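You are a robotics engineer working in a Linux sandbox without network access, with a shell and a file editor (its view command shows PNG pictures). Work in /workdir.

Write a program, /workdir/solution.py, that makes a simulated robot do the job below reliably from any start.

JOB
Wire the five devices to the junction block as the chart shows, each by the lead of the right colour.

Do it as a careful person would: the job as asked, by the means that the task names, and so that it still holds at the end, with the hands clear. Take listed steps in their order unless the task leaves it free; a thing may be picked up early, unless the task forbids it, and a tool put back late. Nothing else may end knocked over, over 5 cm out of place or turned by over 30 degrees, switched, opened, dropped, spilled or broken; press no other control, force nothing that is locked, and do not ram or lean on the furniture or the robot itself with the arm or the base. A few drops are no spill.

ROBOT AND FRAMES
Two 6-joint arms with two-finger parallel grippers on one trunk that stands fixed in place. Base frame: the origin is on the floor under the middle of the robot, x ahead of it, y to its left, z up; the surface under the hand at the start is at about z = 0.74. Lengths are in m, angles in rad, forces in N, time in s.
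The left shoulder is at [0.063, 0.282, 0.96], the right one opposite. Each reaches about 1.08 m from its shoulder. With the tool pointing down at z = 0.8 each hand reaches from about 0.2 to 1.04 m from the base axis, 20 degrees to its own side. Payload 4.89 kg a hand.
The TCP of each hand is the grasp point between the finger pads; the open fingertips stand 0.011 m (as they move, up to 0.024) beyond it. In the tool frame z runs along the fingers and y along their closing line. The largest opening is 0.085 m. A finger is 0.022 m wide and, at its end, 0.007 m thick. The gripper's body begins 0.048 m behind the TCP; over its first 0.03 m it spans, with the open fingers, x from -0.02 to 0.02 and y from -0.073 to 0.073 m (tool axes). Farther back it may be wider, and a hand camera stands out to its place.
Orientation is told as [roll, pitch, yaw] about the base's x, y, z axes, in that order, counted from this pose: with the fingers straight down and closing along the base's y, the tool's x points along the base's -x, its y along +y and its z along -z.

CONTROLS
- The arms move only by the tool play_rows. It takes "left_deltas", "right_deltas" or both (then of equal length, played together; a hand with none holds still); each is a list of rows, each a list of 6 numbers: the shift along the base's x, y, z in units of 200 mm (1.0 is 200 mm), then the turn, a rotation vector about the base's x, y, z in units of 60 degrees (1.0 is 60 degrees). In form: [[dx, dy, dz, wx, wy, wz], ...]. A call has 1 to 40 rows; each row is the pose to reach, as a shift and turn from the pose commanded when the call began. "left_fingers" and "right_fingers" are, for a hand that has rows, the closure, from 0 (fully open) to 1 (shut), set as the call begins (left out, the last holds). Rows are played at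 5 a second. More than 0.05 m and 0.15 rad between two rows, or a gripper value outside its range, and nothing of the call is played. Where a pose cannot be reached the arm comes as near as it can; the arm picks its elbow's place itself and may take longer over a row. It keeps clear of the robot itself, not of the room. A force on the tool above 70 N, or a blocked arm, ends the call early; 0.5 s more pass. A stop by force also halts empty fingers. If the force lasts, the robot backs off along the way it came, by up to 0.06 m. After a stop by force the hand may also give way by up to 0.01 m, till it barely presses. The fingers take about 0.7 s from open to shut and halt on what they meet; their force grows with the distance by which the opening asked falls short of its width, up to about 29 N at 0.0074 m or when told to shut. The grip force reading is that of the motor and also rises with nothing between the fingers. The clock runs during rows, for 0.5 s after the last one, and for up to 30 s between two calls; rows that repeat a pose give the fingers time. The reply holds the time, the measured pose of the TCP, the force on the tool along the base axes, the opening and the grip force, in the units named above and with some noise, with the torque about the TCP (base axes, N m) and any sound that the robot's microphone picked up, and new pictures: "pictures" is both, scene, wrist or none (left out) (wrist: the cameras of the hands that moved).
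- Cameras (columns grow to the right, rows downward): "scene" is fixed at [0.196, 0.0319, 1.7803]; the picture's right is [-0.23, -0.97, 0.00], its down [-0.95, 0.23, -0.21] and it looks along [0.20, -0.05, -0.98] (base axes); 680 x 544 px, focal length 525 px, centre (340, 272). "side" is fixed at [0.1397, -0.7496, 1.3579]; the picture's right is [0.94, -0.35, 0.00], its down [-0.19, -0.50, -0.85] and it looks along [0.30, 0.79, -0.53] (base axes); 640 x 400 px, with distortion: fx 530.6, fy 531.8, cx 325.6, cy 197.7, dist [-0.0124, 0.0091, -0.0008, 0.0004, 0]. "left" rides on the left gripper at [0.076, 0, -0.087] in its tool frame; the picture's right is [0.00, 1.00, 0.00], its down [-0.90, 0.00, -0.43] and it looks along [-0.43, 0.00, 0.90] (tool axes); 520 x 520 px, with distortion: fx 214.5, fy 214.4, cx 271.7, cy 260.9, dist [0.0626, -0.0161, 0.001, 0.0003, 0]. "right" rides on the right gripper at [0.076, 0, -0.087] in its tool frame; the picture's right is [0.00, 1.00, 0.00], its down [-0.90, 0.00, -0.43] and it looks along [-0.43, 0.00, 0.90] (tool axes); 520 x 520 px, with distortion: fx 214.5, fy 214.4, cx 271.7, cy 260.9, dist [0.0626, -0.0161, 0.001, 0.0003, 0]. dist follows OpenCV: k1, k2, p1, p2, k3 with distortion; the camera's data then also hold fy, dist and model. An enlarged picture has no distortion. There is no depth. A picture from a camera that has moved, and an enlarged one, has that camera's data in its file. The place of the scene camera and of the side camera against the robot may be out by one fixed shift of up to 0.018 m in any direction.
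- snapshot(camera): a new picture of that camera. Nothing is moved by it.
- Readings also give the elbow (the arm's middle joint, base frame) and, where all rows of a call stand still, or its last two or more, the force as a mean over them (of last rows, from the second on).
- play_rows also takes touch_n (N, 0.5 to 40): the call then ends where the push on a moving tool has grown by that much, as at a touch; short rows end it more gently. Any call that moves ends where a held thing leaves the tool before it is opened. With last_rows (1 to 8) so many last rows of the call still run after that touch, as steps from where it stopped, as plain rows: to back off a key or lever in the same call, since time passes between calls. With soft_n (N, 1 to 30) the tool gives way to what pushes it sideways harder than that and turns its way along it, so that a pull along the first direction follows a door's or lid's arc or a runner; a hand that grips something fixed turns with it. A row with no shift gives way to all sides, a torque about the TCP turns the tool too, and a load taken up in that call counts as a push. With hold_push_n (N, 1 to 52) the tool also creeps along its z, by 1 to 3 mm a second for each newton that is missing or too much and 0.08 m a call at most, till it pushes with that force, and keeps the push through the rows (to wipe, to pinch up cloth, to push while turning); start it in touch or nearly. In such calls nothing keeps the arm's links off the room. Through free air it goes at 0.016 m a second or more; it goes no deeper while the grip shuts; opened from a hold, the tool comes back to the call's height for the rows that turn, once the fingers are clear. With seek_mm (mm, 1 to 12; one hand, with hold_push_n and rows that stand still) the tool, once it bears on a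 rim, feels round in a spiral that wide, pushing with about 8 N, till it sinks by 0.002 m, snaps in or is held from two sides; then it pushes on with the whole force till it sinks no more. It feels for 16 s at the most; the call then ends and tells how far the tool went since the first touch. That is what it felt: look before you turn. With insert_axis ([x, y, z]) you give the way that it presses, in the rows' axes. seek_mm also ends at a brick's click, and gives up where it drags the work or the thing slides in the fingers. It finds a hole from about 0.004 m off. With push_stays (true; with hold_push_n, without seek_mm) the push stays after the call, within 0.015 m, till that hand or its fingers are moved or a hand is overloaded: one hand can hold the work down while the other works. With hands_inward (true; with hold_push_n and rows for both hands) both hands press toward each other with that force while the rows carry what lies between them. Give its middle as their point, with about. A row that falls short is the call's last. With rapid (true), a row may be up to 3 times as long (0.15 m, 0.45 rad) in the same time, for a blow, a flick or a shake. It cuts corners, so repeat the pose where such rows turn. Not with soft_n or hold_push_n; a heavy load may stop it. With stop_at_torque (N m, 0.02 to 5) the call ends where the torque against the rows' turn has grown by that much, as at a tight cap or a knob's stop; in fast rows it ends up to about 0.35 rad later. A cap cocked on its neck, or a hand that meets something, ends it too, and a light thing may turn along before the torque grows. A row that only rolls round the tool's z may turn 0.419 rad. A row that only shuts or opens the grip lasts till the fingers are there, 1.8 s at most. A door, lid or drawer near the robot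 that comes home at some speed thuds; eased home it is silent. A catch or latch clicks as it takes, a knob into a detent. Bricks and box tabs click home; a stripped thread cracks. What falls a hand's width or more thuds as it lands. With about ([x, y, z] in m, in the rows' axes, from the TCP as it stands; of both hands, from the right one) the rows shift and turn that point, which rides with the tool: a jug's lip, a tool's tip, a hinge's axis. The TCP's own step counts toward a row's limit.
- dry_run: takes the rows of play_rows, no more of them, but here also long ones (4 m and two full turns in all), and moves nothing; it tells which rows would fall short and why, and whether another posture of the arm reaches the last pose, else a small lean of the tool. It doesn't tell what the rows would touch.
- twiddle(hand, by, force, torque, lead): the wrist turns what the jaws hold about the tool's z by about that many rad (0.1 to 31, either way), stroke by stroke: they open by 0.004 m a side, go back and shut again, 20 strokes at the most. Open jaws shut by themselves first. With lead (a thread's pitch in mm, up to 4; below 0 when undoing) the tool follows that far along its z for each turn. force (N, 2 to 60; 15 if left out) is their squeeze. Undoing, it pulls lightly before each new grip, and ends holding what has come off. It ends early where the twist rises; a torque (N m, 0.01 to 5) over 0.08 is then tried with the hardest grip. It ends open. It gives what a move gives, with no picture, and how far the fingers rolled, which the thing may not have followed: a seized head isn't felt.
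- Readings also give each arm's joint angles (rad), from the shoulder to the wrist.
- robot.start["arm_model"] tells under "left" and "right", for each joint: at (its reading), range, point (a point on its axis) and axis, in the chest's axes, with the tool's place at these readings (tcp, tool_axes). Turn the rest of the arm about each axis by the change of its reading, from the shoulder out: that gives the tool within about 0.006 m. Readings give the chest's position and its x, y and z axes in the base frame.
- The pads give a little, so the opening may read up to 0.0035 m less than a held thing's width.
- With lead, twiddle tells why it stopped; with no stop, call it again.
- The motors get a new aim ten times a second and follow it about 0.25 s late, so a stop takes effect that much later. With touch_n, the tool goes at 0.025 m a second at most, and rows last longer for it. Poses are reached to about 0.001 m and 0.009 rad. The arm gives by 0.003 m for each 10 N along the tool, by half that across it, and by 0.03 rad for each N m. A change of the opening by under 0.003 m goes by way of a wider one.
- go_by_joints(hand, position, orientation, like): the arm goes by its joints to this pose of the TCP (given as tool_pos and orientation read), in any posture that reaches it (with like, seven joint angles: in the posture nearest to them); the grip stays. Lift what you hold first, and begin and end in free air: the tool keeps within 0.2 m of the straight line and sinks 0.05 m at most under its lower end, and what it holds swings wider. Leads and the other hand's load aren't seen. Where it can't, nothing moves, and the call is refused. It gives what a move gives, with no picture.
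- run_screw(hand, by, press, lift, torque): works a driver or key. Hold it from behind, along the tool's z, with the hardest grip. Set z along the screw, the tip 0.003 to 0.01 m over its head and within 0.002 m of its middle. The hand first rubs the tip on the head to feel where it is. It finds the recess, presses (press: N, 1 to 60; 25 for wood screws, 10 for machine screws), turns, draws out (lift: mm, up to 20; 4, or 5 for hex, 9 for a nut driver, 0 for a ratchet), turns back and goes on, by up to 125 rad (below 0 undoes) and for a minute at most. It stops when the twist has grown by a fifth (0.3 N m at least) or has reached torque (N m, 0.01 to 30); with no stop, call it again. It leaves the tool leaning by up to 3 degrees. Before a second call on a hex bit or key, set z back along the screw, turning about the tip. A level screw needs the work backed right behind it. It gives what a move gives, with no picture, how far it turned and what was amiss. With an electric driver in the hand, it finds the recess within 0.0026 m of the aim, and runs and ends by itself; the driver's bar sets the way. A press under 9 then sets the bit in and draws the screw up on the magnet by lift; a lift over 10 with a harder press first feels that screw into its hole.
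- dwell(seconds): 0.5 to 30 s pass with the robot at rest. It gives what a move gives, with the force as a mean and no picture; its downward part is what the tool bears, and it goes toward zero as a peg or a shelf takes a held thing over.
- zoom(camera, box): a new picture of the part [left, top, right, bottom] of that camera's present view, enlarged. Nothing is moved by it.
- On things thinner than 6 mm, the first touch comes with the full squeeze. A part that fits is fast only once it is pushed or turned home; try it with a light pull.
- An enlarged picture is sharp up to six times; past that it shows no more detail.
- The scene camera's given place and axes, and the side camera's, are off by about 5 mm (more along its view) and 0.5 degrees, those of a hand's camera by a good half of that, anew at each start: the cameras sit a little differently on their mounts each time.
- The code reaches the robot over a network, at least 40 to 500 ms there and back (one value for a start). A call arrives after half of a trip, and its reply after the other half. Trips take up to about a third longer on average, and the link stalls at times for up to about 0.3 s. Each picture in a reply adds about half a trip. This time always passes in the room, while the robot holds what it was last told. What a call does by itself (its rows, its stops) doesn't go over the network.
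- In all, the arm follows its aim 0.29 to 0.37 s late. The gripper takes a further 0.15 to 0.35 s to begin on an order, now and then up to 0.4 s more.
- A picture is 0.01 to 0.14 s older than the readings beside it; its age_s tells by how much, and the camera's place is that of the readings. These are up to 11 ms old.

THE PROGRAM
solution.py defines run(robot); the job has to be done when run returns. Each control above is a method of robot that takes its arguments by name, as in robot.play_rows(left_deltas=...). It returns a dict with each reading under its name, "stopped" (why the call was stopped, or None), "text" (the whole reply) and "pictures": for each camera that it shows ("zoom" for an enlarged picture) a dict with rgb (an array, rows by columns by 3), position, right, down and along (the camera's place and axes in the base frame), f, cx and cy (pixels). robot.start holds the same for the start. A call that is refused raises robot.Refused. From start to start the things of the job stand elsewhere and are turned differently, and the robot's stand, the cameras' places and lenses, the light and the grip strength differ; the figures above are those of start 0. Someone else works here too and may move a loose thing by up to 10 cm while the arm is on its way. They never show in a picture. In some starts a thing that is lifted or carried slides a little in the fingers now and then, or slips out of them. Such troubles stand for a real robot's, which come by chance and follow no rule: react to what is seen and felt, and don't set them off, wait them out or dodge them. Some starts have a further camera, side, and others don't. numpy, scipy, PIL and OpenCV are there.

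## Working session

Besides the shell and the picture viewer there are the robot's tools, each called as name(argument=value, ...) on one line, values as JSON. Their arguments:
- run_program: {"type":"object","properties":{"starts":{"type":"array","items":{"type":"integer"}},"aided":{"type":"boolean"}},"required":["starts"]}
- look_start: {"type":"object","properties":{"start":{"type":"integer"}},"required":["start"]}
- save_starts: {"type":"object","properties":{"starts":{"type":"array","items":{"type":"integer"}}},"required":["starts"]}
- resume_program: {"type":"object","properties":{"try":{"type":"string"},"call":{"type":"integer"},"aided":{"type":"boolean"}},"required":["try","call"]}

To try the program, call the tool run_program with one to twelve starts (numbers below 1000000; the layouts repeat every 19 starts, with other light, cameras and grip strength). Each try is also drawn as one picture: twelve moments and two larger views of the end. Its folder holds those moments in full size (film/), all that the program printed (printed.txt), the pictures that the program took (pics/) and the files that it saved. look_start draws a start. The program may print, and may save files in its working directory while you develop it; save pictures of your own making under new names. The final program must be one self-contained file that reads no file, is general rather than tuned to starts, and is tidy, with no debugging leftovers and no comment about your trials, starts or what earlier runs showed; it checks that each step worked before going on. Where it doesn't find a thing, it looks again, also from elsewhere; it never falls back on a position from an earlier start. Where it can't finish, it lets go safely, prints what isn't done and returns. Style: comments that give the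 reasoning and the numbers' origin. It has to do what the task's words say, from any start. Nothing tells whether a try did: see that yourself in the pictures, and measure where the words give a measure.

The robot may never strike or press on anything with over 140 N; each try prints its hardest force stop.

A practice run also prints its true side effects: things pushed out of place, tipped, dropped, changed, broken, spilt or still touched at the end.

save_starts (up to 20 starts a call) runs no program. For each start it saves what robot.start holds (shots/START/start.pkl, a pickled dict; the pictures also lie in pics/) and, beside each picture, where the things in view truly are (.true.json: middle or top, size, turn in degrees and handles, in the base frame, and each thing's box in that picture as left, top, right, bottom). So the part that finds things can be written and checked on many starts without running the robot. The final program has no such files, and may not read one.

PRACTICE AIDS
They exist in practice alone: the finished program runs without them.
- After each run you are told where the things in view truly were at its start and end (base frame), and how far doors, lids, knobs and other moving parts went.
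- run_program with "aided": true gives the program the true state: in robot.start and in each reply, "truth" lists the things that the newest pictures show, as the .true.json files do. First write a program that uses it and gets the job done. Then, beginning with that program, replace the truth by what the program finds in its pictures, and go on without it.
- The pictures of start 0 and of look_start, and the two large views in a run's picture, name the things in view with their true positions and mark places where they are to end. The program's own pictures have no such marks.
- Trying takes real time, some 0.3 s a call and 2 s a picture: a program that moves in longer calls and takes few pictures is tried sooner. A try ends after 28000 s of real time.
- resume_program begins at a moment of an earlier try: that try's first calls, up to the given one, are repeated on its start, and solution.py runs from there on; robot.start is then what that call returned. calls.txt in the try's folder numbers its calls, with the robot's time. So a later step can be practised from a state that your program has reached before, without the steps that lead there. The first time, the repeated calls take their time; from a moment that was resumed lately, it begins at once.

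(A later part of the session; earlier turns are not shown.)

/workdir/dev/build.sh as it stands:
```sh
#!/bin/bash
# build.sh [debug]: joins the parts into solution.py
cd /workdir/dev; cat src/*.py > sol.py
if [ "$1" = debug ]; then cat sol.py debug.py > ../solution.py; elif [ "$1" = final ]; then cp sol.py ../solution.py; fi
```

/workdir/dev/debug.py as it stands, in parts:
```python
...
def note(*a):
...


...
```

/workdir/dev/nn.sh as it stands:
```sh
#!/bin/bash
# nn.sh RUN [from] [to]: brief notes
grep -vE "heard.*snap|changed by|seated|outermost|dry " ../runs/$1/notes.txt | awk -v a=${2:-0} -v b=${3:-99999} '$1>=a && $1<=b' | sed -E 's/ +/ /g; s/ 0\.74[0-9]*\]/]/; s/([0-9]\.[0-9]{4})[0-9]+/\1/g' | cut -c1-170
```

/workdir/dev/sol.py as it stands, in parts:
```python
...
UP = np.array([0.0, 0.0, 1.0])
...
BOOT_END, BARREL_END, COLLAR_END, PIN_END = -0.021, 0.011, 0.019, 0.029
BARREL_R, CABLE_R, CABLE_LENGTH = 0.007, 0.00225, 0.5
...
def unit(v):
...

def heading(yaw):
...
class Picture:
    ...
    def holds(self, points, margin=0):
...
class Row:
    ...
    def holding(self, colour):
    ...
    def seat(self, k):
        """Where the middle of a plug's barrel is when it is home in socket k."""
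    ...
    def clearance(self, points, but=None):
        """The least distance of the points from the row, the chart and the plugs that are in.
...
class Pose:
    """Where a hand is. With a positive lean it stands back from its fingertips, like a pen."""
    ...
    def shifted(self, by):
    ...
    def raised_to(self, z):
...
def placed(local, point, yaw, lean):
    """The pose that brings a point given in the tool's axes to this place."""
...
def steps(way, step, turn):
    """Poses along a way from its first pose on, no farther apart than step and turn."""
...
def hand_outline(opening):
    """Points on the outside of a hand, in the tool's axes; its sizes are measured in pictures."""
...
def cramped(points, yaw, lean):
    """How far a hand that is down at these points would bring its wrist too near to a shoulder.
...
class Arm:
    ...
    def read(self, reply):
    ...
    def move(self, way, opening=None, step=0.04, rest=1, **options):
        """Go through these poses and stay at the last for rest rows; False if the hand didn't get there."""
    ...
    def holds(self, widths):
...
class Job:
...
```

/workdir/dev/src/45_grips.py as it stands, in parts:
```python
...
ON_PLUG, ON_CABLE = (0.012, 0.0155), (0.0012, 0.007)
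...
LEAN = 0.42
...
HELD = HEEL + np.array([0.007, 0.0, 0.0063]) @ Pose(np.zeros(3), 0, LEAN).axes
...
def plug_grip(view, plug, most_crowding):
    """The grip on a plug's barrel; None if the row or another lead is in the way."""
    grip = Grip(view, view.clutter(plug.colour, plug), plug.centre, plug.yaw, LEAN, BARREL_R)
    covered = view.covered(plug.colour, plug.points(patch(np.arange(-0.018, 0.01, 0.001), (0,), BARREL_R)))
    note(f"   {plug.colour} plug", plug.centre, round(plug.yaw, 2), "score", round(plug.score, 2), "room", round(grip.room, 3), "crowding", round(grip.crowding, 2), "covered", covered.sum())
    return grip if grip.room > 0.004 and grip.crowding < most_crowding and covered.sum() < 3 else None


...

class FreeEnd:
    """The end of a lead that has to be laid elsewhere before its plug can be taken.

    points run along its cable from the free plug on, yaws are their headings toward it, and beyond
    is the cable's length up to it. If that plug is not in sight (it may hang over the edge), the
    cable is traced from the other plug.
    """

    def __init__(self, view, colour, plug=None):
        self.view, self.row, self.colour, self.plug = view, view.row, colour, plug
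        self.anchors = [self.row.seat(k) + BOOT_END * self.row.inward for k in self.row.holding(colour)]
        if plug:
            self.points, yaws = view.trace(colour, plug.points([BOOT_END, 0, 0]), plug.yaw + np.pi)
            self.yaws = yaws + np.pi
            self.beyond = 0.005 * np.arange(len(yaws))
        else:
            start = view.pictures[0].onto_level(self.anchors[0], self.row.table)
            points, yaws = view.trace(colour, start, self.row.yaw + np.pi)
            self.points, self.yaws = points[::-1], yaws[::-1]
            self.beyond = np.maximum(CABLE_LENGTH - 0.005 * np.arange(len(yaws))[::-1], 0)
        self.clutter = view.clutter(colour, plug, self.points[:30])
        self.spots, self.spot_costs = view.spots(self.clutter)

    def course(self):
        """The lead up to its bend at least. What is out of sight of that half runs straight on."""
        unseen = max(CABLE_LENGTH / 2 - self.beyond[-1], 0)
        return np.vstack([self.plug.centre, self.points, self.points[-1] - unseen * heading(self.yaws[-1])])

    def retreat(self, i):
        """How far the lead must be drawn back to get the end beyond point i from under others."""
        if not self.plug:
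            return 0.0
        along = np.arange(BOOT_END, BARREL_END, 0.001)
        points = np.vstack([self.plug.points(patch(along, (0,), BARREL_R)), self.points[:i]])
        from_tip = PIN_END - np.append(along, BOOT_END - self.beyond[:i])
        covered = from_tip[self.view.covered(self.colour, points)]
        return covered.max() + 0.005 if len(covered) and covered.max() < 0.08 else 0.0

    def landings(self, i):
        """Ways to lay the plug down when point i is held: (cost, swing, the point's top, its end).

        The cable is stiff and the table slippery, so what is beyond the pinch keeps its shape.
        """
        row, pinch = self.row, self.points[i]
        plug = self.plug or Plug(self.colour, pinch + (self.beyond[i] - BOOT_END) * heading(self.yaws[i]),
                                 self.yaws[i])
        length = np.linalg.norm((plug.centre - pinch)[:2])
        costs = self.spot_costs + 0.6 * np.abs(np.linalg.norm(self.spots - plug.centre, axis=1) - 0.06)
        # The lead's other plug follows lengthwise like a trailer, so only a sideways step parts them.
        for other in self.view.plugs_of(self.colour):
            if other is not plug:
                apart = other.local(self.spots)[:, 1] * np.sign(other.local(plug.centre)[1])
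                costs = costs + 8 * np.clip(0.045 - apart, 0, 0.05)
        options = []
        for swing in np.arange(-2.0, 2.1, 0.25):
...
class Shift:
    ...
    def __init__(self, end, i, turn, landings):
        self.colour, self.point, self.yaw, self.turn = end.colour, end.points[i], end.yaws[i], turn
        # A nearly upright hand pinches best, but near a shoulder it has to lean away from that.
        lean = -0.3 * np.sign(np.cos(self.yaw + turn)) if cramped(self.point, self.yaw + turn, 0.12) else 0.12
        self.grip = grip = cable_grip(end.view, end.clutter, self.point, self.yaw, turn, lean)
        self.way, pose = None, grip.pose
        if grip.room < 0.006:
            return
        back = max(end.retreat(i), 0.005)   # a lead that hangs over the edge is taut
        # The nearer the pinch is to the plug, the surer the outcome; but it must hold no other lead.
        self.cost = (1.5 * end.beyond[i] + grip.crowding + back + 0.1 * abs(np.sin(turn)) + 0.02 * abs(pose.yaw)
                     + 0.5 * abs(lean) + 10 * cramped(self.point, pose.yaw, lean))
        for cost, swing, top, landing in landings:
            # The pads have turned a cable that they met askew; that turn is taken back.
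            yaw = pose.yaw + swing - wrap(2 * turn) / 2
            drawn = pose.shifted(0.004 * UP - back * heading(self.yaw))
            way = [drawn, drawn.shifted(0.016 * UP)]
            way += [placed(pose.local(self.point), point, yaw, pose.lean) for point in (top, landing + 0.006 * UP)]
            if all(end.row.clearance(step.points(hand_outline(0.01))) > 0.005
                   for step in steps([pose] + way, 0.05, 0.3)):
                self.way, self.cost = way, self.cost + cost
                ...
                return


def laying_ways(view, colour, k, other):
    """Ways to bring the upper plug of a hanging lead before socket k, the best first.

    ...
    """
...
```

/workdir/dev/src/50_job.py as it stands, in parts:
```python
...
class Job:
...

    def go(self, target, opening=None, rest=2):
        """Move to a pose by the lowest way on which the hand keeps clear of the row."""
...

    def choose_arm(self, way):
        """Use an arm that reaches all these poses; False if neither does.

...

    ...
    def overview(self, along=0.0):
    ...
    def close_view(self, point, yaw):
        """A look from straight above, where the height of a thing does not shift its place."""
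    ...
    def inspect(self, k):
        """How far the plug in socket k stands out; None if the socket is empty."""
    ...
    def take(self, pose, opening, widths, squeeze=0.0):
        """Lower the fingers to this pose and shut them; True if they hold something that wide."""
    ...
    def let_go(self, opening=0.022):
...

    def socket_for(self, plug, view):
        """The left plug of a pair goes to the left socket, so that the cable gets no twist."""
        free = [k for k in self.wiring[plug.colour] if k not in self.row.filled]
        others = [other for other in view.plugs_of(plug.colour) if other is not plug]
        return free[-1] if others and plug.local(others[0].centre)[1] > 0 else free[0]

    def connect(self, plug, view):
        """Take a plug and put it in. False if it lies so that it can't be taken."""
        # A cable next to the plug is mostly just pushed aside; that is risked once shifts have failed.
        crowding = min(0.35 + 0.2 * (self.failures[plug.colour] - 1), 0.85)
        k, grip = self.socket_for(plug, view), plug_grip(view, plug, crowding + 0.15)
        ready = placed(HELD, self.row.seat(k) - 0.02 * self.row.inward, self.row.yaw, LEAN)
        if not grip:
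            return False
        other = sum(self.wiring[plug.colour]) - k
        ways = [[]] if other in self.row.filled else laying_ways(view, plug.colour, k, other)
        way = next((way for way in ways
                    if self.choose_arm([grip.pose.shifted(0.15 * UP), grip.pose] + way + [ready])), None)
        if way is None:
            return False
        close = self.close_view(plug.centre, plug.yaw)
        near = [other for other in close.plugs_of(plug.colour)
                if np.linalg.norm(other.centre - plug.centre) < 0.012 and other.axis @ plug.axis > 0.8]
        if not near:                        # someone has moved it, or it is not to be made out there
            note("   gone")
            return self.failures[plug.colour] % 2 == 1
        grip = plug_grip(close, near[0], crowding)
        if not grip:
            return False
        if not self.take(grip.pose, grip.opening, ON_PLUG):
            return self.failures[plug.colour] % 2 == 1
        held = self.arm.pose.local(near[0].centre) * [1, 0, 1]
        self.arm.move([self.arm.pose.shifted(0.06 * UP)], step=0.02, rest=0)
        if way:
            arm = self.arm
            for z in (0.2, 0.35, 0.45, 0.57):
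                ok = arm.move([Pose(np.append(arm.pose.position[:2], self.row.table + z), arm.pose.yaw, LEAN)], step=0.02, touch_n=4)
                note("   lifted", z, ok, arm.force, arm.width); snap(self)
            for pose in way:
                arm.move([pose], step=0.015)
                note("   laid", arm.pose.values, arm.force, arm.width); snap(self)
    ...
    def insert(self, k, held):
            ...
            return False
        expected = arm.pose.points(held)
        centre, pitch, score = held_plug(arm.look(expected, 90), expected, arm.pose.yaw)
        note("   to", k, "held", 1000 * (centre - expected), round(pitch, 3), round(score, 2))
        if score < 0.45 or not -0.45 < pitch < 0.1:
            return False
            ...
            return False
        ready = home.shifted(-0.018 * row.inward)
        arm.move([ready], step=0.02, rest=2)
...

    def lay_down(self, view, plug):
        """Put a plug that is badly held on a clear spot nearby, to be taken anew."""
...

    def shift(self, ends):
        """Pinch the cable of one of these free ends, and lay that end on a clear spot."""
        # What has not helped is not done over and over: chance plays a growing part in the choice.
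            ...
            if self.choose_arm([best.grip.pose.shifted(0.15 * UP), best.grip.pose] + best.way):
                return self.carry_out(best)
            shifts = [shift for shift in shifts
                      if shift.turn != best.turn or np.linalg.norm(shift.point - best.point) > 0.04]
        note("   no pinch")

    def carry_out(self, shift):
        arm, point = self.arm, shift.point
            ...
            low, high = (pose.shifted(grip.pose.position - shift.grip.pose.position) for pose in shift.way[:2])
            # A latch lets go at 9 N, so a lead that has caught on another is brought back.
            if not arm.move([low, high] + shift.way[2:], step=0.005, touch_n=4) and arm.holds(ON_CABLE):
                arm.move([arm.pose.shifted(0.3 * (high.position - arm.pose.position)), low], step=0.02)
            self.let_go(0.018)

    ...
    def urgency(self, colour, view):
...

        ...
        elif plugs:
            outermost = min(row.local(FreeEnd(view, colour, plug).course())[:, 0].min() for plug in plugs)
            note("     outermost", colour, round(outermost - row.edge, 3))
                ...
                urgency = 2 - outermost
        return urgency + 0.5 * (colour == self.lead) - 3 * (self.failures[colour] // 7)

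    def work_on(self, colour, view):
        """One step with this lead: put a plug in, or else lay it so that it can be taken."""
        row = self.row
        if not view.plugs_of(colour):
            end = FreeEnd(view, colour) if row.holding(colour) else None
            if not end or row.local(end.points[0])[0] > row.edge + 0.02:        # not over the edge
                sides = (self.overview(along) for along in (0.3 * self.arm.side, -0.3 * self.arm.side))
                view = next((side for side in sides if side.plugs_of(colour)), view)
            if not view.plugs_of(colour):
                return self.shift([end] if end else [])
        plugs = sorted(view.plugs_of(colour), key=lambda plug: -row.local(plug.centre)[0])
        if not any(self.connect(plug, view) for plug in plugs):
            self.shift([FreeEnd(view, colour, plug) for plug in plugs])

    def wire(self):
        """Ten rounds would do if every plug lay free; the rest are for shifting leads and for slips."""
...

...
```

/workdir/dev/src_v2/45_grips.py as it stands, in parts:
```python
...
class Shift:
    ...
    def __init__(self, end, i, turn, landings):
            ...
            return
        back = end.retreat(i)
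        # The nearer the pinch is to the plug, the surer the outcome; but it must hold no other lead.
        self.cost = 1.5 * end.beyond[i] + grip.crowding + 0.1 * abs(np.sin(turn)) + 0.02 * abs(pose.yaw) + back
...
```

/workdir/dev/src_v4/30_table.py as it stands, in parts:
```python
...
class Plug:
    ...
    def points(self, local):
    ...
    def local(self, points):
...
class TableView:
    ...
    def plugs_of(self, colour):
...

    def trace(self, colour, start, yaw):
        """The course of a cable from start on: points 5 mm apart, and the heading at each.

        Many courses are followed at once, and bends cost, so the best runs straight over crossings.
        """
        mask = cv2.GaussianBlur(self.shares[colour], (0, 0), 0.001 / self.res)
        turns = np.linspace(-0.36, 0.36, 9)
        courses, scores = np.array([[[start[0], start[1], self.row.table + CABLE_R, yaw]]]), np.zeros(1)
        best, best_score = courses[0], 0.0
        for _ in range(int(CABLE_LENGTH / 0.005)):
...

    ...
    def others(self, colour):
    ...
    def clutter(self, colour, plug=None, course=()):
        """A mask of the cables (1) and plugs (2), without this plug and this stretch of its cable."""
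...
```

```bash
cd /workdir/dev; python t_log.py 018_start58 222 232 | cut -c1-200; python - <<'E'
import re
p='src/45_grips.py'; s=open(p).read()
# free end: always with a plug
a=s.index('class FreeEnd:'); b=s.index('    def course(self):')
s=s[:a]+'''class FreeEnd:
    """The end of a lead that has to be laid elsewhere before its plug can be taken.

    points run along its cable from the plug on, yaws are their headings toward it, and beyond is
    the cable's length up to it.
    """

    def __init__(self, view, plug):
        self.view, self.row, self.colour, self.plug = view, view.row, plug.colour, plug
        self.anchors = [self.row.seat(k) + BOOT_END * self.row.inward for k in self.row.holding(plug.colour)]
        self.points, yaws = view.trace(plug)
        self.yaws = yaws + np.pi
        self.beyond = 0.005 * np.arange(len(yaws))
        self.clutter = view.clutter(plug.colour, plug, self.points[:30])
        self.spots, self.spot_costs = view.spots(self.clutter)

'''+s[b:]
s=s.replace('''        if not self.plug:
            return 0.0
        along = np.arange(BOOT_END, BARREL_END, 0.001)''','''        along = np.arange(BOOT_END, COLLAR_END, 0.001)''')
s=s.replace('''        row, pinch = self.row, self.points[i]
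        plug = self.plug or Plug(self.colour, pinch + (self.beyond[i] - BOOT_END) * heading(self.yaws[i]),
                                 self.yaws[i])
''','''        row, plug, pinch = self.row, self.plug, self.points[i]
''')
s=s.replace("np.arange(-0.018, 0.01, 0.001)","np.arange(-0.018, 0.018, 0.001)")
s=s.replace("        back = max(end.retreat(i), 0.005)   # a lead that hangs over the edge is taut\n","        back = end.retreat(i)\n")
a=s.index('def laying_ways(')
s=s[:a]+'''def laying_ways(view, colour, start, k, other):
    """Ways from the pose start that lift a lead by its plug, and lay it out before socket k.

    Merely dragged along, the second plug would end up anywhere, even over the edge. So the lead is
    lifted till it hangs free, and forward, or one that lies across it would catch behind the hand.
    The lower plug touches down on a clear spot toward the other socket. Then the hand sinks as
    fast as it moves on, which leaves the lead in an open V. Later ways ask for less reach.
    """
    row = view.row
    anchor = row.point(BOOT_END - COLLAR_END, row.local(row.sockets[k])[1], CABLE_R)
    side = np.sign((row.sockets[other] - anchor) @ row.left)
    spots, costs = view.spots(view.others(colour))
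    aside = side * (spots - anchor) @ row.left
    costs = costs + np.abs(aside - 0.29) + 10 * cramped(spots, 1.3 * side, LEAN)
    raised = start.shifted(0.06 * UP - max(row.local(start.position)[0] + 0.1, 0) * row.inward)
    for forward, widest in ((0.2, 0.37), (0.2, 0.27), (0.1, 0.37), (0.0, 0.22)):
        depth, along, _ = row.local(start.position + forward * heading(start.yaw))
        depth, along = np.clip(depth, row.edge + 0.1, -0.12), np.clip(along, -0.35, 0.35)
        spot = spots[np.argmin(np.where((aside > 0.17) & (aside < widest), costs, np.inf))]
        half = (spot - anchor) / 2
        bend = anchor + half + side * np.cross(UP, unit(half)) * np.sqrt(max(CABLE_LENGTH ** 2 / 4 - half @ half, 0))
        # The cable hangs 7 cm behind the plug that is held, and 0.5 m up the other just touches.
        top, touch, half_down = (placed(HELD, point + 0.07 * row.inward + height * UP, row.yaw, LEAN)
                                 for point, height in ((spot, 0.56), (spot, 0.49), (bend, 0.25)))
        note("   lay out", forward, spot, bend)
        yield ([raised, Pose(row.point(depth, along, 0.27), start.yaw, LEAN),
                Pose(row.point(-0.13, along, 0.58), row.yaw, LEAN), top], [touch, half_down])
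'''
open(p,'w').write(s)

p='src/30_table.py'; s=open(p).read()
s=s.replace('''    def trace(self, colour, start, yaw):
        """The course of a cable from start on: points 5 mm apart, and the heading at each.
''','''    def trace(self, plug):
        """The course of a cable from its plug on: points 5 mm apart, and the heading at each.
''')
s=s.replace('''        mask = cv2.GaussianBlur(self.shares[colour], (0, 0), 0.001 / self.res)
        turns = np.linspace(-0.36, 0.36, 9)
        courses, scores = np.array([[[start[0], start[1], self.row.table + CABLE_R, yaw]]]), np.zeros(1)
''','''        mask = cv2.GaussianBlur(self.shares[plug.colour], (0, 0), 0.001 / self.res)
        turns = np.linspace(-0.36, 0.36, 9)
        x, y, _ = plug.points([BOOT_END, 0, 0])
        courses, scores = np.array([[[x, y, self.row.table + CABLE_R, plug.yaw + np.pi]]]), np.zeros(1)
''')
open(p,'w').write(s)

p='src/50_job.py'; s=open(p).read()
a=s.index('    def go(self, target'); b=s.index('    def choose_arm(')
s=s[:a]+'''    def way_to(self, target, opening):
        """The lowest way to a pose on which the hand keeps clear of the row."""
        start, outline = self.arm.pose, hand_outline(opening)
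        least = 0.8 * min(0.03, *(self.row.clearance(pose.points(outline)) for pose in (start, target)))
        for z in self.row.table + np.array([0.0, 0.12, 0.16, 0.21, 0.33]):
            way = [start.raised_to(z), target.raised_to(z), target]
            if all(self.row.clearance(pose.points(outline)) > least for pose in steps([start] + way, 0.02, 0.15)):
                break
        return way

    def go(self, target, opening=None, rest=2):
        """Move the empty hand to a pose. The fingers move meanwhile, where there is room for that."""
        arm, row = self.arm, self.row
        if not row:
            return arm.move([target], opening, rest=rest)
        widest = max(arm.width, opening or 0)
        if opening and row.clearance(arm.pose.points(hand_outline(widest))) < 0.005:
            arm.move([arm.pose.raised_to(row.table + 0.2)], rest=0)
        if opening and row.clearance(target.points(hand_outline(widest))) < 0.025:
            arm.grip(opening)
            widest = opening
        return arm.move(self.way_to(target, widest), opening, rest=rest)

    def carry(self, way, widths):
        """Take what is held along a way; False if its lead has caught on something or it is lost.

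        A latch lets go at 9 N, so the hand stops at 4. A jolt that is over at once doesn't count.
        """
        arm = self.arm
        poses = steps([arm.pose] + way, 0.02, 0.13)
        for _ in range(4):
            if arm.move(poses, touch_n=4):
                return arm.holds(widths)
            note("   jolt", arm.pose.values[:4], arm.force, arm.width)
            if np.linalg.norm(arm.force) > 3 or not arm.holds(widths):
                break
            poses = poses[np.argmin([np.linalg.norm(pose.values - arm.pose.values) for pose in poses]):]
        return False

'''+s[b:]
a=s.index('    def socket_for('); b=s.index('        expected = arm.pose.points(held)')
s=s[:a]+'''    def socket_for(self, plug, view):
        """The left end of a U goes to the left socket, so that the cable gets no twist."""
        free = [k for k in self.wiring[plug.colour] if k not in self.row.filled]
        yaws = view.trace(plug)[1]
        curl = yaws[0] - yaws[-1]
        if abs(curl) < 1:                   # the bend is out of sight
            curl = sum(plug.local(other.centre)[1] for other in view.plugs_of(plug.colour))
        return free[-1] if curl > 0 else free[0]

    def before(self, k, held=HELD):
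        """The pose in which a held plug is looked at before it goes into socket k."""
        return placed(held, self.row.seat(k) - 0.06 * self.row.inward + 0.03 * UP, self.row.yaw, LEAN)

    def plan(self, start, k, layings):
        """The first of these layings that an arm reaches between start and socket k; or None."""
        ready = placed(HELD, self.row.seat(k), self.row.yaw, LEAN)
        return next((laying for laying in layings if self.choose_arm(
            [start.shifted(0.15 * UP), start] + sum(laying, []) + [self.before(k), ready])), None)

    def connect(self, plug, view):
        """Take a plug and put it in. False if it lies so that it can't be taken."""
        row, colour = self.row, plug.colour
        # A cable next to the plug is mostly just pushed aside; that is risked once shifts have failed.
        crowding = min(0.35 + 0.2 * (self.failures[colour] - 1), 0.85)
        k, grip = self.socket_for(plug, view), plug_grip(view, plug, crowding + 0.15)
        if not grip:
            return False
        spread = max(np.linalg.norm(other.centre - plug.centre) for other in view.plugs_of(colour))
        if row.holding(colour) or (spread > 0.15 and np.linalg.norm(plug.centre - row.seat(k)) < 0.17):
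            laying = self.plan(grip.pose, k, [()])      # the lead is laid out already
        else:
            laying = self.plan(grip.pose, k, laying_ways(view, colour, grip.pose, k, sum(self.wiring[colour]) - k))
        if laying is None:
            note("   out of reach")
            return False
        close = self.close_view(plug.centre, plug.yaw)
        near = [other for other in close.plugs_of(colour)
                if np.linalg.norm(other.centre - plug.centre) < 0.012 and other.axis @ plug.axis > 0.8]
        if not near:                        # someone has moved it, or it is not to be made out there
            note("   gone")
            return self.failures[colour] % 2 == 1
        grip = plug_grip(close, near[0], crowding)
        if not grip:
            return False
        if not self.take(grip.pose, grip.opening, ON_PLUG):
            return self.failures[colour] % 2 == 1
        if self.deliver(colour, k, self.arm.pose.local(near[0].centre) * [1, 0, 1], laying, view):
            self.failures[colour] = 0
        return True

    def lay_anew(self, colour, view):
        """If a lead's second plug is not to be had, the first is drawn and the lead laid out again."""
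        row, (k,) = self.row, self.row.holding(colour)
        home = placed(HELD, row.seat(k), row.yaw, LEAN)
        drawn = home.shifted(-0.025 * row.inward)
        laying = self.plan(home, k, laying_ways(view, colour, drawn, k, sum(self.wiring[colour]) - k))
        note("   anew", k, bool(laying))
        if laying and self.take(home, 0.022, ON_PLUG):
            if self.arm.move([drawn], step=0.002, touch_n=18):
                del row.filled[k]
                self.sounds.discard("pop")
                self.deliver(colour, k, HELD, laying, view)
            else:
                self.let_go()

    def deliver(self, colour, k, held, laying, view):
        """Bring the held plug to socket k and put it in. If that fails, it is laid down."""
        arm, before = self.arm, self.before(k, held)
        if laying:
            there = self.carry(laying[0], ON_PLUG) and arm.move(laying[1] + [before], step=0.015, rest=2)
        else:
            there = (self.carry([arm.pose.shifted(0.06 * UP)], ON_PLUG)
                     and self.carry(self.way_to(before, arm.width), ON_PLUG))
        if not (there and arm.holds(ON_PLUG) and self.insert(k, held)):
            self.lay_down(colour, view)
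            return False
        self.let_go()
        self.row.filled[k] = colour
        self.seats[k] = arm, self.inspect(k)
        if self.seats[k][1] is None:
            del self.row.filled[k]
        return k in self.row.filled

    def insert(self, k, held):
        """See how the plug sits in the fingers, and push it into socket k till it clicks."""
        arm, row = self.arm, self.row
'''+s[b:]
a=s.index('        if score < 0.45 or not'); b=s.index('        ready = home.shifted(-0.018')
s=s[:a]+'''        if score < 0.45 or not -0.45 < pitch < 0.3:
            return False
        # The picture is good to 1 mm and 0.02 rad, like the grasp: only a clear difference counts.
        if abs(pitch) < 0.05 and np.linalg.norm(centre - expected) < 0.003:
            centre, pitch = expected, 0.0
        pin = centre + COLLAR_END * (np.cos(pitch) * heading(arm.pose.yaw) + np.sin(pitch) * UP)
        # The hand leans so as to level the plug. A socket forgives 0.1 rad, should room be short.
        homes = (placed(arm.pose.local(pin) * [1, 0, 1], row.sockets[k], row.yaw, LEAN - pitch + left)
                 for left in (0.0, 0.05, 0.1))
        home = next((home for home in homes if row.clearance(home.points(hand_outline(arm.width))) > 0.001), None)
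        if not home:
            note("   no room")
            return False
        note("   lean", round(home.lean, 2))
'''+s[b:]
a=s.index('    def lay_down('); b=s.index('    def shift(self, ends)')
s=s[:a]+'''    def lay_down(self, colour, view):
        """Put a plug that is badly held or has caught on a clear spot nearby, to be taken anew."""
        arm = self.arm
        if arm.width > ON_CABLE[0]:
            spots, costs = view.spots(view.clutter(colour))
            spot = spots[np.argmin(costs + 3 * np.linalg.norm((spots - arm.pose.position)[:, :2], axis=1))]
            pose = placed(HELD, spot + 0.008 * UP, arm.pose.yaw, LEAN)
            note("   lay down", spot)
            self.carry(self.way_to(pose.shifted(0.04 * UP), arm.width) + [pose], (ON_CABLE[0], ON_PLUG[1]))
            self.let_go()

'''+s[b:]
s=s.replace('''        """Pinch the cable of one of these free ends, and lay that end on a clear spot."""''','''        """Pinch the cable of one of these ends, and lay that end on a clear spot; False if none will do."""''')
s=s.replace('''                return self.carry_out(best)
''','''                self.carry_out(best)
                return True
''').replace('''        note("   no pinch")
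''','''        note("   no pinch")
        return False
''')
a=s.index('            # A latch lets go at 9 N, so a lead that has caught'); b=s.index('            self.let_go(0.018)')
s=s[:a]+'''            if not self.carry([low, high] + shift.way[2:], ON_CABLE):
                arm.move([arm.pose.shifted(min(low.position[2] - arm.pose.position[2], 0) * UP)], touch_n=4)
'''+s[b:]
s=s.replace("FreeEnd(view, colour, plug).course()","FreeEnd(view, plug).course()")
a=s.index('    def work_on('); b=s.index('    def wire(self)')
s=s[:a]+'''    def work_on(self, colour, view):
        """One step with this lead: put a plug in, or else lay it so that it can be taken."""
        row = self.row
        if not view.plugs_of(colour):
            sides = (self.overview(along) for along in (0.3 * self.arm.side, -0.3 * self.arm.side))
            view = next((side for side in sides if side.plugs_of(colour)), view)
        plugs = sorted(view.plugs_of(colour),
                       key=lambda plug: np.linalg.norm(plug.centre - row.seat(self.socket_for(plug, view))))
        if row.holding(colour) and self.failures[colour] % 5 == 0:
            plugs = []                      # four rounds have not helped
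        if not (any(self.connect(plug, view) for plug in plugs)
                or self.shift([FreeEnd(view, plug) for plug in plugs])) and row.holding(colour):
            self.lay_anew(colour, view)

'''+s[b:]
s=s.replace("- 3 * (self.failures[colour] // 7)","- 3 * (self.failures[colour] // 9)")
open(p,'w').write(s)
E
./build.sh debug; python -c "import sol"; grep -n "trace(\|FreeEnd(" src/*.py
```

```text
222 r [0.5127, -0.0455, 0.942] [ 0.   -0.    0.56] F [0.4, -0.3, 0.5] 0.0853 9    512.0 
223 zoom [206, 92, 336, 222]
224 r [0.4486, -0.0885, 0.8138] [-0.   -0.12  0.56] F [-0.1, 0.0, 0.4] 0.0312 7    514.5 
225 r [0.4491, -0.0881, 0.7863] [-0.   -0.12  0.56] F [0.7, 0.3, 0.2] 0.0312 2    515.6 
226 r [0.4489, -0.0878, 0.7649] [ 0.   -0.12  0.56] F [-0.4, 0.9, 0.0] 0.0312 13 4   518.9 
227 r [0.4489, -0.0878, 0.7651] [ 0.   -0.12  0.56] F [-0.2, -1.2, 0.8] 0.0039 6    521.4 
228 r [0.445, -0.0876, 0.7659] [ 0.   -0.12  0.55] F [1.7, 0.3, 0.0] 0.0039 37 4 row 3 (right hand): the force on the tool changed by as much as was asked; the commanded pose now l  522.6 
229 r [0.3741, -0.0838, 0.7684] [ 0.   -0.12  0.56] F [-0.5, -0.2, -0.4] 0.0039 6   pop 524.5 
230 r [0.3741, -0.0838, 0.7684] [ 0.   -0.12  0.56] F [-0.6, 0.5, -0.7] 0.0182 6    526.8 
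231 r [0.3674, -0.0881, 0.8276] [ 0.   -0.12  0.56] F [0.0, 0.6, 0.1] 0.0182 3    528.2 
232 r [0.4882, -0.0597, 0.9278] [-0.   -0.25  0.  ] F [-0.3, 0.8, -0.3] 0.0182 9    530.7 
src/30_table.py:157:    def trace(self, plug):
src/45_grips.py:64:        self.points, yaws = view.trace(plug)
src/50_job.py:191:        yaws = view.trace(plug)[1]
src/50_job.py:400:            outermost = min(row.local(FreeEnd(view, plug).course())[:, 0].min() for plug in plugs)
src/50_job.py:417:                or self.shift([FreeEnd(view, plug) for plug in plugs])) and row.holding(colour):
```

```bash
cd /workdir/dev; cat >> debug.py <<'E'


_work_on = Job.work_on
_FORCED = {"red", "green"}


def work_on(self, colour, view):
    if colour in _FORCED and self.row.holding(colour):
        _FORCED.discard(colour)
        return self.lay_anew(colour, view)
    _work_on(self, colour, view)


Job.work_on = work_on
E
./build.sh debug
```

```text
(no output)
```

run_program(starts=[57,59,61,68], aided=true)

```text
start 57: the program ran to its end; ended at 2841 s after 848 calls; force stops 0; side effects: none; picture: runs/019_start57/film.png
truly, at the start (base frame, m): yellow lead middle [0.569, 0.233, 0.743]; yellow plug middle [0.511, 0.107, 0.747], turned 101.0 degrees; yellow plug middle [0.549, 0.085, 0.747], turned 1.0 degrees; blue lead middle [0.504, -0.249, 0.745]; blue plug middle [0.489, -0.105, 0.747], turned -8.0 degrees; blue plug middle [0.536, -0.112, 0.747], turned -126.0 degrees; red lead middle [0.332, 0.068, 0.743]; red plug middle [0.297, -0.074, 0.747], turned 99.0 degrees; red plug middle [0.341, -0.078, 0.747], turned 136.0 degrees; green lead middle [0.425, 0.148, 0.743]; green plug middle [0.332, 0.036, 0.747], turned -66.0 degrees; green plug middle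 [0.369, 0.014, 0.747], turned 23.0 degrees; white lead middle [0.431, -0.213, 0.743]; white plug middle [0.392, -0.071, 0.747], turned 172.0 degrees; white plug middle [0.422, -0.072, 0.747], turned 76.0 degrees; wiring chart middle [0.838, 0.008, 0.873], turned -90.0 degrees
truly, at the end (base frame, m): yellow lead middle [0.424, 0.224, 0.75]; yellow plug middle [0.479, 0.048, 0.748], turned -132.0 degrees; yellow plug middle [0.595, 0.31, 0.78], turned 91.0 degrees; blue lead middle [0.377, -0.342, 0.743]; blue plug middle [0.457, -0.208, 0.747], turned 62.0 degrees; blue plug middle [0.482, -0.258, 0.747], turned 89.0 degrees; red lead middle [0.431, -0.047, 0.749]; red plug middle [0.595, -0.142, 0.78], turned -96.0 degrees; red plug middle [0.478, 0.151, 0.747], turned 153.0 degrees; green lead middle [0.371, 0.064, 0.745]; green plug middle [0.414, -0.076, 0.747], turned -123.0 degrees; green plug middle [0.485, -0.021, 0.748], turned -105.0 degrees; white lead middle [0.466, -0.248, 0.758]; white plug middle [0.594, -0.11, 0.78], turned -87.0 degrees; white plug middle [0.594, -0.36, 0.78], turned -126.0 degrees
Not done: the yellow lead has 1 of its 2 plugs in; the blue lead has 0 of its 2 plugs in; the red lead has 1 of its 2 plugs in; the green lead has 0 of its 2 plugs in

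start 59: the program ran to its end; ended at 1215 s after 344 calls; force stops 0; side effects: none; picture: runs/019_start59/film.png
truly, at the start (base frame, m): yellow lead middle [0.406, 0.22, 0.743]; yellow plug middle [0.459, 0.084, 0.747], turned 157.0 degrees; yellow plug middle [0.497, 0.105, 0.747], turned 71.0 degrees; blue lead middle [0.367, -0.343, 0.743]; blue plug middle [0.347, -0.198, 0.747], turned 21.0 degrees; blue plug middle [0.392, -0.199, 0.747], turned 51.0 degrees; red lead middle [0.248, 0.237, 0.744]; red plug middle [0.238, 0.091, 0.747], turned 179.0 degrees; red plug middle [0.279, 0.095, 0.747], turned -175.0 degrees; green lead middle [0.294, 0.235, 0.743]; green plug middle [0.323, 0.088, 0.747], turned 103.0 degrees; green plug middle [0.362, 0.11, 0.747], turned 41.0 degrees; white lead middle [0.484, -0.19, 0.743]; white plug middle [0.47, -0.045, 0.747], turned 137.0 degrees; white plug middle [0.514, -0.047, 0.747], turned 29.0 degrees; wiring chart middle [0.786, -0.007, 0.873], turned -87.0 degrees
truly, at the end (base frame, m): yellow lead middle [0.422, 0.216, 0.757]; yellow plug middle [0.545, 0.073, 0.78], turned 94.0 degrees; yellow plug middle [0.545, 0.36, 0.78], turned 92.0 degrees; blue lead middle [0.424, 0.119, 0.759]; blue plug middle [0.545, 0.27, 0.78], turned -94.0 degrees; blue plug middle [0.545, -0.027, 0.78], turned 85.0 degrees; red lead middle [0.42, 0.042, 0.754]; red plug middle [0.545, -0.092, 0.78], turned -95.0 degrees; red plug middle [0.545, 0.18, 0.78], turned 94.0 degrees; green lead middle [0.416, -0.083, 0.758]; green plug middle [0.545, -0.21, 0.78], turned -89.0 degrees; green plug middle [0.545, 0.04, 0.78], turned 119.0 degrees; white lead middle [0.416, -0.182, 0.758]; white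 plug middle [0.545, -0.06, 0.78], turned -93.0 degrees; white plug middle [0.545, -0.31, 0.78], turned 83.0 degrees
All five devices are wired as the chart shows.

start 61: the program ran to its end; ended at 2537 s after 791 calls; force stops 0; side effects: ey red lead b is still touched; picture: runs/019_start61/film.png
truly, at the start (base frame, m): yellow lead middle [0.443, 0.246, 0.743]; yellow plug middle [0.419, 0.102, 0.747], turned 126.0 degrees; yellow plug middle [0.463, 0.101, 0.747], turned 40.0 degrees; blue lead middle [0.244, -0.122, 0.742]; blue plug middle [0.299, 0.013, 0.747], turned -26.0 degrees; blue plug middle [0.336, -0.009, 0.747], turned -26.0 degrees; red lead middle [0.225, 0.315, 0.739]; red plug middle [0.264, 0.177, 0.747], turned -151.0 degrees; red plug middle [0.309, 0.192, 0.747], turned -156.0 degrees; green lead middle [0.353, 0.265, 0.743]; green plug middle [0.317, 0.123, 0.747], turned 73.0 degrees; green plug middle [0.36, 0.119, 0.747], turned 49.0 degrees; white lead middle [0.498, -0.299, 0.743]; white plug middle [0.431, -0.172, 0.747], turned -177.0 degrees; white plug middle [0.47, -0.154, 0.747], turned 42.0 degrees; wiring chart middle [0.77, -0.038, 0.873], turned -86.0 degrees
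truly, at the end (base frame, m): yellow lead middle [0.372, 0.302, 0.749]; yellow plug middle [0.403, 0.113, 0.747], turned -178.0 degrees; yellow plug middle [0.545, 0.36, 0.78], turned -104.0 degrees; blue lead middle [0.375, -0.134, 0.743]; blue plug middle [0.414, 0.021, 0.747], turned 149.0 degrees; blue plug middle [0.533, -0.094, 0.747], turned 17.0 degrees; red lead middle [0.193, -0.06, 0.101]; red plug middle [0.185, 0.053, 0.053], turned 40.0 degrees; red plug middle [0.074, 0.07, 0.147], turned 36.0 degrees; green lead middle [0.308, 0.218, 0.743]; green plug middle [0.349, 0.07, 0.747], turned 117.0 degrees; green plug middle [0.455, 0.157, 0.747], turned -178.0 degrees; white lead middle [0.417, -0.178, 0.757]; white plug middle [0.545, -0.06, 0.78], turned 84.0 degrees; white plug middle [0.545, -0.31, 0.78], turned -16.0 degrees
Not done: the yellow lead has 1 of its 2 plugs in; the blue lead has 0 of its 2 plugs in; the red lead has 0 of its 2 plugs in; the green lead has 0 of its 2 plugs in

start 68: the program ran to its end; ended at 3027 s after 858 calls; force stops 0; side effects: none; picture: runs/019_start68/film.png
truly, at the start (base frame, m): yellow lead middle [0.495, 0.202, 0.743]; yellow plug middle [0.479, 0.059, 0.747], turned 44.0 degrees; yellow plug middle [0.513, 0.056, 0.747], turned 49.0 degrees; blue lead middle [0.301, -0.162, 0.743]; blue plug middle [0.273, -0.019, 0.747], turned 24.0 degrees; blue plug middle [0.317, -0.017, 0.747], turned 54.0 degrees; red lead middle [0.421, 0.121, 0.743]; red plug middle [0.355, -0.012, 0.747], turned 49.0 degrees; red plug middle [0.399, -0.02, 0.747], turned 74.0 degrees; green lead middle [0.301, 0.242, 0.743]; green plug middle [0.321, 0.097, 0.747], turned 134.0 degrees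; green plug middle [0.363, 0.11, 0.747], turned 63.0 degrees; white lead middle [0.451, -0.338, 0.743]; white plug middle [0.426, -0.195, 0.747], turned 141.0 degrees; white plug middle [0.469, -0.194, 0.747], turned 33.0 degrees; wiring chart middle [0.763, -0.026, 0.873], turned -90.0 degrees
truly, at the end (base frame, m): yellow lead middle [0.365, -0.268, 0.744]; yellow plug middle [0.535, -0.284, 0.747], turned 134.0 degrees; yellow plug middle [0.405, -0.099, 0.747], turned 152.0 degrees; blue lead middle [0.365, 0.05, 0.75]; blue plug middle [0.399, 0.24, 0.747], turned -35.0 degrees; blue plug middle [0.545, -0.027, 0.779], turned -75.0 degrees; red lead middle [0.419, 0.045, 0.76]; red plug middle [0.545, -0.092, 0.78], turned -91.0 degrees; red plug middle [0.545, 0.18, 0.78], turned -90.0 degrees; green lead middle [0.372, 0.315, 0.743]; green plug middle [0.424, 0.153, 0.747], turned 165.0 degrees; green plug middle [0.544, 0.333, 0.747], turned -170.0 degrees; white lead middle [0.417, -0.189, 0.753]; white plug middle [0.544, -0.061, 0.78], turned -25.0 degrees; white plug middle [0.545, -0.31, 0.78], turned 72.0 degrees
Not done: the yellow lead has 0 of its 2 plugs in; the blue lead has 1 of its 2 plugs in; the green lead has 0 of its 2 plugs in
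```

```bash
cd /workdir/dev; ./nn.sh 019_start57 0 330 | grep -v "lay out" | cut -c1-140
```

```text
 21 row [0.6095 0.3102 0.7789] [0.6094 0.0226 0.7793] [ 0.6091 -0.36 0.7795] 0.0002
 24 chart [(array([0, 1, 2, 3, 4]), np.float64(0.47)), (array([0, 1, 2, 3, 4]), np.float64(0.51)), (array([1, 4, 6, 2, 5]), np.float64(0.23)
 27 edge -0.3469
 30 ROUND 0 yellow 1 clock 67.7
 30 yellow plug [0.512 0.1103] -2.08 score 1.34 room 0.003 crowding 0.0 covered 0
 30 yellow plug [0.5503 0.0887] -2.07 score 1.32 room 0.0 crowding 0.02 covered 0
 32 shift [5.0, 2.542, 0.12, 0.016, 0.0, 0.063, 0.75] 0.24 [0.5353 0.1509 0.7652 0.55 ] -> [0.4613 0.1107 0.7712 1.9 ] top 0.802
 35 close 0.028 0.0 [-0.0009 0.0004 0. ]
 39 take high 0.0002 width 0.0038
 45 ROUND 1 yellow 2 clock 119.7
 45 yellow plug [0.4708 0.0649] -1.43 score 1.55 room 0.045 crowding 0.01 covered 7
 45 yellow plug [0.5314 0.0654] -1.57 score 1.5 room 0.01 crowding 0.0 covered 0
 48 yellow plug [0.5325 0.0667] -1.6 score 1.6 room 0.007 crowding 0.0 covered 0
 53 take high -0.0003 width 0.014
 58 to 0 held [-0.3426 0.4715 0.132 ] 0.006 0.92
 58 lean 0.42
 60 pushed 0.014 [-0.1 -1.1 -0.4] [ 0. -0.0002 -0.0001] {'snap'}
 67 ROUND 2 yellow 1 clock 215.9
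 67 yellow plug [0.4236 0.0413] -1.31 score 1.58 room 0.045 crowding 0.0 covered 6
 68 shift [5.0, 2.542, 0.12, 0.022, 0.0, 0.012, 0.0] 0.21 [0.4129 0.087 0.7652 1.32 ] -> [0.4462 0.0357 0.7712 1.92 ] top 0.802
 70 close 0.045 0.0 [-0.0009 -0.0003 0. ]
 74 take high 0.0006 width 0.0034
 80 ROUND 3 yellow 2 clock 258.2
 80 yellow plug [ 0.461 -0.0068] -1.37 score 1.56 room 0.045 crowding 0.78 covered 7
 81 shift [5.0, 2.542, 0.12, 0.023, 0.0, 0.028, 0.0] 0.23 [0.4539 0.0394 0.7652 1.262 ] -> [0.4048 0.0813 0.7712 1.862 ] top 0.802
 83 close 0.045 0.0 [-0.001 -0.0003 0. ]
 87 take high 0.0005 width 0.0039
 93 ROUND 4 yellow 3 clock 299.2
 93 yellow plug [0.4152 0.0395] -1.41 score 1.59 room 0.045 crowding 0.8 covered 6
 94 shift [5.0, -0.6, 0.12, 0.022, 0.0, 0.012, 0.0] 0.23 [ 0.4078 0.0839 0.7652 -1.9183] -> [ 0.4508 0.1245 0.7712 -1.3183] top 0.802
 96 close 0.045 0.0 [0. 0. 0.]
 100 take high -0.0003 width 0.0036
 106 ROUND 5 yellow 4 clock 339.9
 106 yellow plug [0.4648 0.0841] -1.28 score 1.54 room 0.045 crowding 0.77 covered 6
 107 shift [11.0, 2.542, 0.12, 0.022, 0.0, 0.03, 0.0] 0.28 [0.4368 0.155 0.7652 1.6167] -> [0.384 0.1507 0.7712 2.2167] top 0.825
 109 close 0.045 0.46 [-0.0008 -0.0006 0. ]
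 113 take high -0.0005 width 0.0039
 119 ROUND 6 yellow 5 clock 383.8
 119 no pinch
 120 anew 0 True
 125 take high -0.0008 width 0.0141
 125 heard 126 pop
 131 to 0 held [1.3637 0.4822 0.8552] 0.015 0.88
 131 lean 0.42
 133 pushed 0.0141 [ 0.1 -0.2 -1.2] [-0.0001 -0.0002 0.0002] {'snap'}
 140 ROUND 7 yellow 6 clock 477.1
 140 yellow plug [0.4602 0.0497] -1.1 score 1.51 room 0.045 crowding 2.0 covered 6
 141 shift [5.0, 0.0, 0.12, 0.022, 0.0, 0.017, 0.0] 0.16 [ 0.4425 0.091 0.7652 -1.0116] -> [ 0.4248 0.0164 0.7712 -1.0116] top 0.802
 143 close 0.045 0.0 [-0.0008 -0.0005 0. ]
 147 take high 0.0001 width 0.0036
 153 ROUND 8 yellow 7 clock 518.7
 153 yellow plug [ 0.444 -0.0225] -1.47 score 1.58 room 0.045 crowding 0.0 covered 6
 154 shift [20.0, -0.6, 0.12, 0.022, 0.127, 0.03, 0.0] 0.48 [ 0.4105 0.0908 0.7652 -1.5349] -> [ 0.3646 0.1186 0.7712 -0.9349] top 0.861
 156 close 0.045 0.12 [-0.0008 -0.0006 0. ]
 160 take high 0.0003 width 0.0037
 166 ROUND 9 yellow 8 clock 565.3
 166 yellow plug [0.3842 0.003] -1.6 score 1.59 room 0.045 crowding 0.0 covered 7
 167 shift [5.0, 0.0, 0.12, 0.023, 0.083, 0.017, 0.25] 0.25 [ 0.3832 0.0476 0.7652 -1.4236] -> [ 0.4305 0.0331 0.7712 -1.1736] top 0.802
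 169 close 0.045 0.01 [0. 0. 0.]
 173 take high 0.0002 width 0.0032
 174 jolt [ 0.4303 0.0332 0.7791 -1.173 ] [1.4 0.3 1.2] 0.0032
 175 jolt [ 0.4301 0.0336 0.779 -1.173 ] [0. 0.3 1.9] 0.0032
 176 jolt [ 0.4308 0.0329 0.7791 -1.173 ] [0.7 0. 0.7] 0.0032
 177 jolt [ 0.4297 0.0332 0.779 -1.173 ] [-0.3 -0.3 1.6] 0.0032
 183 ROUND 10 yellow 9 clock 612.8
 183 yellow plug [ 0.4485 -0.0099] -1.54 score 1.57 room 0.045 crowding 0.0 covered 7
 184 shift [20.0, 0.0, 0.12, 0.023, 0.005, 0.043, 0.0] 0.3 [ 0.419 0.1041 0.7652 -0.9149] -> [ 0.458 0.1491 0.7712 -0.9149] top 0.86
 186 close 0.045 0.0 [-0.0008 -0.0006 0. ]
 190 take high 0.0011 width 0.0037
 196 ROUND 11 blue 1 clock 657.1
 196 blue plug [ 0.5334 -0.1147] 1.24 score 1.51 room 0.025 crowding 0.0 covered 3
 196 blue plug [ 0.4874 -0.108] 1.71 score 1.56 room 0.045 crowding 0.0 covered 7
 198 shift [5.0, 3.142, 0.12, 0.023, 0.0, 0.029, -0.25] 0.18 [ 0.4959 -0.1542 0.7652 -1.4275] -> [ 0.4543 -0.1018 0.7712 -1.6775] top 0.802
 200 close 0.045 0.0 [-0. 0. 0.]
 204 take high 0.0003 width 0.0027
 210 ROUND 12 blue 2 clock 706.8
 210 blue plug [ 0.4736 -0.0595] 1.55 score 1.33 room 0.045 crowding 2.0 covered 7
 210 blue plug [ 0.4584 -0.0567] 1.46 score 1.24 room 0.045 crowding 2.0 covered 6
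 211 shift [5.0, 0.0, 0.12, 0.022, 0.009, 0.038, 0.0] 0.19 [ 0.4541 -0.1013 0.7652 1.3717] -> [ 0.4082 -0.0545 0.7712 1.3717] top 0.802
 213 close 0.045 0.0 [-0.001 0.0002 0. ]
 217 take high 0.0004 width 0.0033
 218 jolt [ 0.4078 -0.0537 0.7784 1.372 ] [-0.1 0. 0.2] 0.0033
 224 ROUND 13 blue 3 clock 753.0
 224 blue plug [ 0.4826 -0.0257] 1.25 score 1.56 room 0.045 crowding 0.0 covered 7
 224 blue plug [ 0.417 -0.0109] 1.35 score 1.58 room 0.045 crowding 0.0 covered 7
 225 shift [8.0, 3.742, 0.12, 0.023, 0.0, 0.016, 0.0] 0.24 [ 0.4673 -0.0854 0.7652 -1.1999] -> [ 0.4416 -0.1447 0.7712 -1.7999] top 0.814
 227 close 0.045 0.0 [-0. 0. 0.]
 231 take high 0.0011 width 0.0038
 237 ROUND 14 blue 4 clock 797.9
 237 blue plug [ 0.4621 -0.0744] 1.32 score 1.52 room 0.045 crowding 0.0 covered 7
 237 blue plug [ 0.4151 -0.0294] 1.3 score 1.55 room 0.045 crowding 0.0 covered 7
 239 shift [5.0, 3.142, 0.12, 0.023, 0.0, 0.012, 0.0] 0.17 [ 0.4516 -0.1201 0.7652 -1.9132] -> [ 0.4469 -0.1756 0.7712 -1.9132] top 0.802
 241 close 0.045 0.0 [-0.0009 0.0003 0. ]
 245 take high 0.0003 width 0.0037
 251 ROUND 15 blue 5 clock 846.6
 251 blue plug [ 0.4803 -0.1237] 1.12 score 1.55 room 0.045 crowding 0.0 covered 7
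 251 blue plug [ 0.4165 -0.0317] 1.31 score 1.58 room 0.045 crowding 0.0 covered 7
 253 shift [5.0, -0.6, 0.12, 0.023, 0.0, 0.01, 0.0] 0.2 [ 0.4056 -0.0755 0.7652 0.6204] -> [ 0.431 -0.1283 0.7712 1.2204] top 0.802
 255 close 0.045 0.0 [-0.0009 0.0003 0. ]
 259 take high 0.0005 width 0.0035
 265 ROUND 16 blue 6 clock 895.8
 265 blue plug [ 0.4903 -0.1202] 0.73 score 1.57 room 0.045 crowding 0.0 covered 4
 265 blue plug [ 0.4525 -0.0828] 1.08 score 1.51 room 0.045 crowding 0.0 covered 7
 267 shift [5.0, 3.142, 0.12, 0.023, 0.0, 0.034, 0.25] 0.2 [ 0.4575 -0.1537 0.7652 -2.4132] -> [ 0.4489 -0.2155 0.7712 -2.1632] top 0.802
 269 close 0.045 0.0 [-0.0013 0.0015 0. ]
 273 take high 0.0014 width 0.0037
 279 ROUND 17 blue 7 clock 946.9
 279 blue plug [ 0.4843 -0.1766] 0.94 score 1.54 room 0.045 crowding 0.0 covered 7
 279 blue plug [ 0.4496 -0.0876] 0.98 score 1.57 room 0.045 crowding 0.0 covered 7
 281 shift [5.0, -0.6, 0.12, 0.023, 0.0, 0.048, 0.25] 0.23 [ 0.4597 -0.2143 0.7652 0.2484] -> [ 0.4874 -0.2771 0.7712 1.0984] top 0.802
 283 close 0.045 0.0 [-0.0015 0.0013 0. ]
 287 take high 0.0015 width 0.0035
 293 ROUND 18 blue 8 clock 995.9
 293 blue plug [ 0.5234 -0.2446] 0.64 score 1.48 room 0.045 crowding 0.0 covered 0
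 299 blue plug [ 0.5244 -0.2451] 0.67 score 1.6 room 0.045 crowding 0.0 covered 6
 299 blue plug [ 0.4481 -0.0925] 0.89 score 1.53 room 0.045 crowding 0.0 covered 7
 301 shift [5.0, -0.6, 0.12, 0.023, 0.0, 0.018, 0.0] 0.2 [ 0.4215 -0.129 0.7652 0.2884] -> [ 0.4456 -0.1809 0.7712 0.8884] top 0.802
 303 close 0.045 0.0 [-0.0016 0.0013 0. ]
 307 take high -0.0002 width 0.0032
 313 ROUND 19 blue 9 clock 1060.7
 313 blue plug [ 0.5225 -0.2448] 0.3 score 1.5 room 0.045 crowding 0.0 covered 0
 319 blue plug [ 0.5241 -0.2453] 0.34 score 1.6 room 0.045 crowding 0.0 covered 7
 319 blue plug [ 0.4749 -0.1491] 0.86 score 1.53 room 0.045 crowding 0.0 covered 6
 321 shift [5.0, 0.0, 0.12, 0.022, 0.0, 0.03, 0.25] 0.16 [ 0.447 -0.1842 0.7652 0.7684] -> [ 0.4392 -0.1259 0.7712 1.0184] top 0.802
 323 close 0.045 0.0 [-0.0014 0.0014 0. ]
 327 take high 0.0 width 0.0031
```

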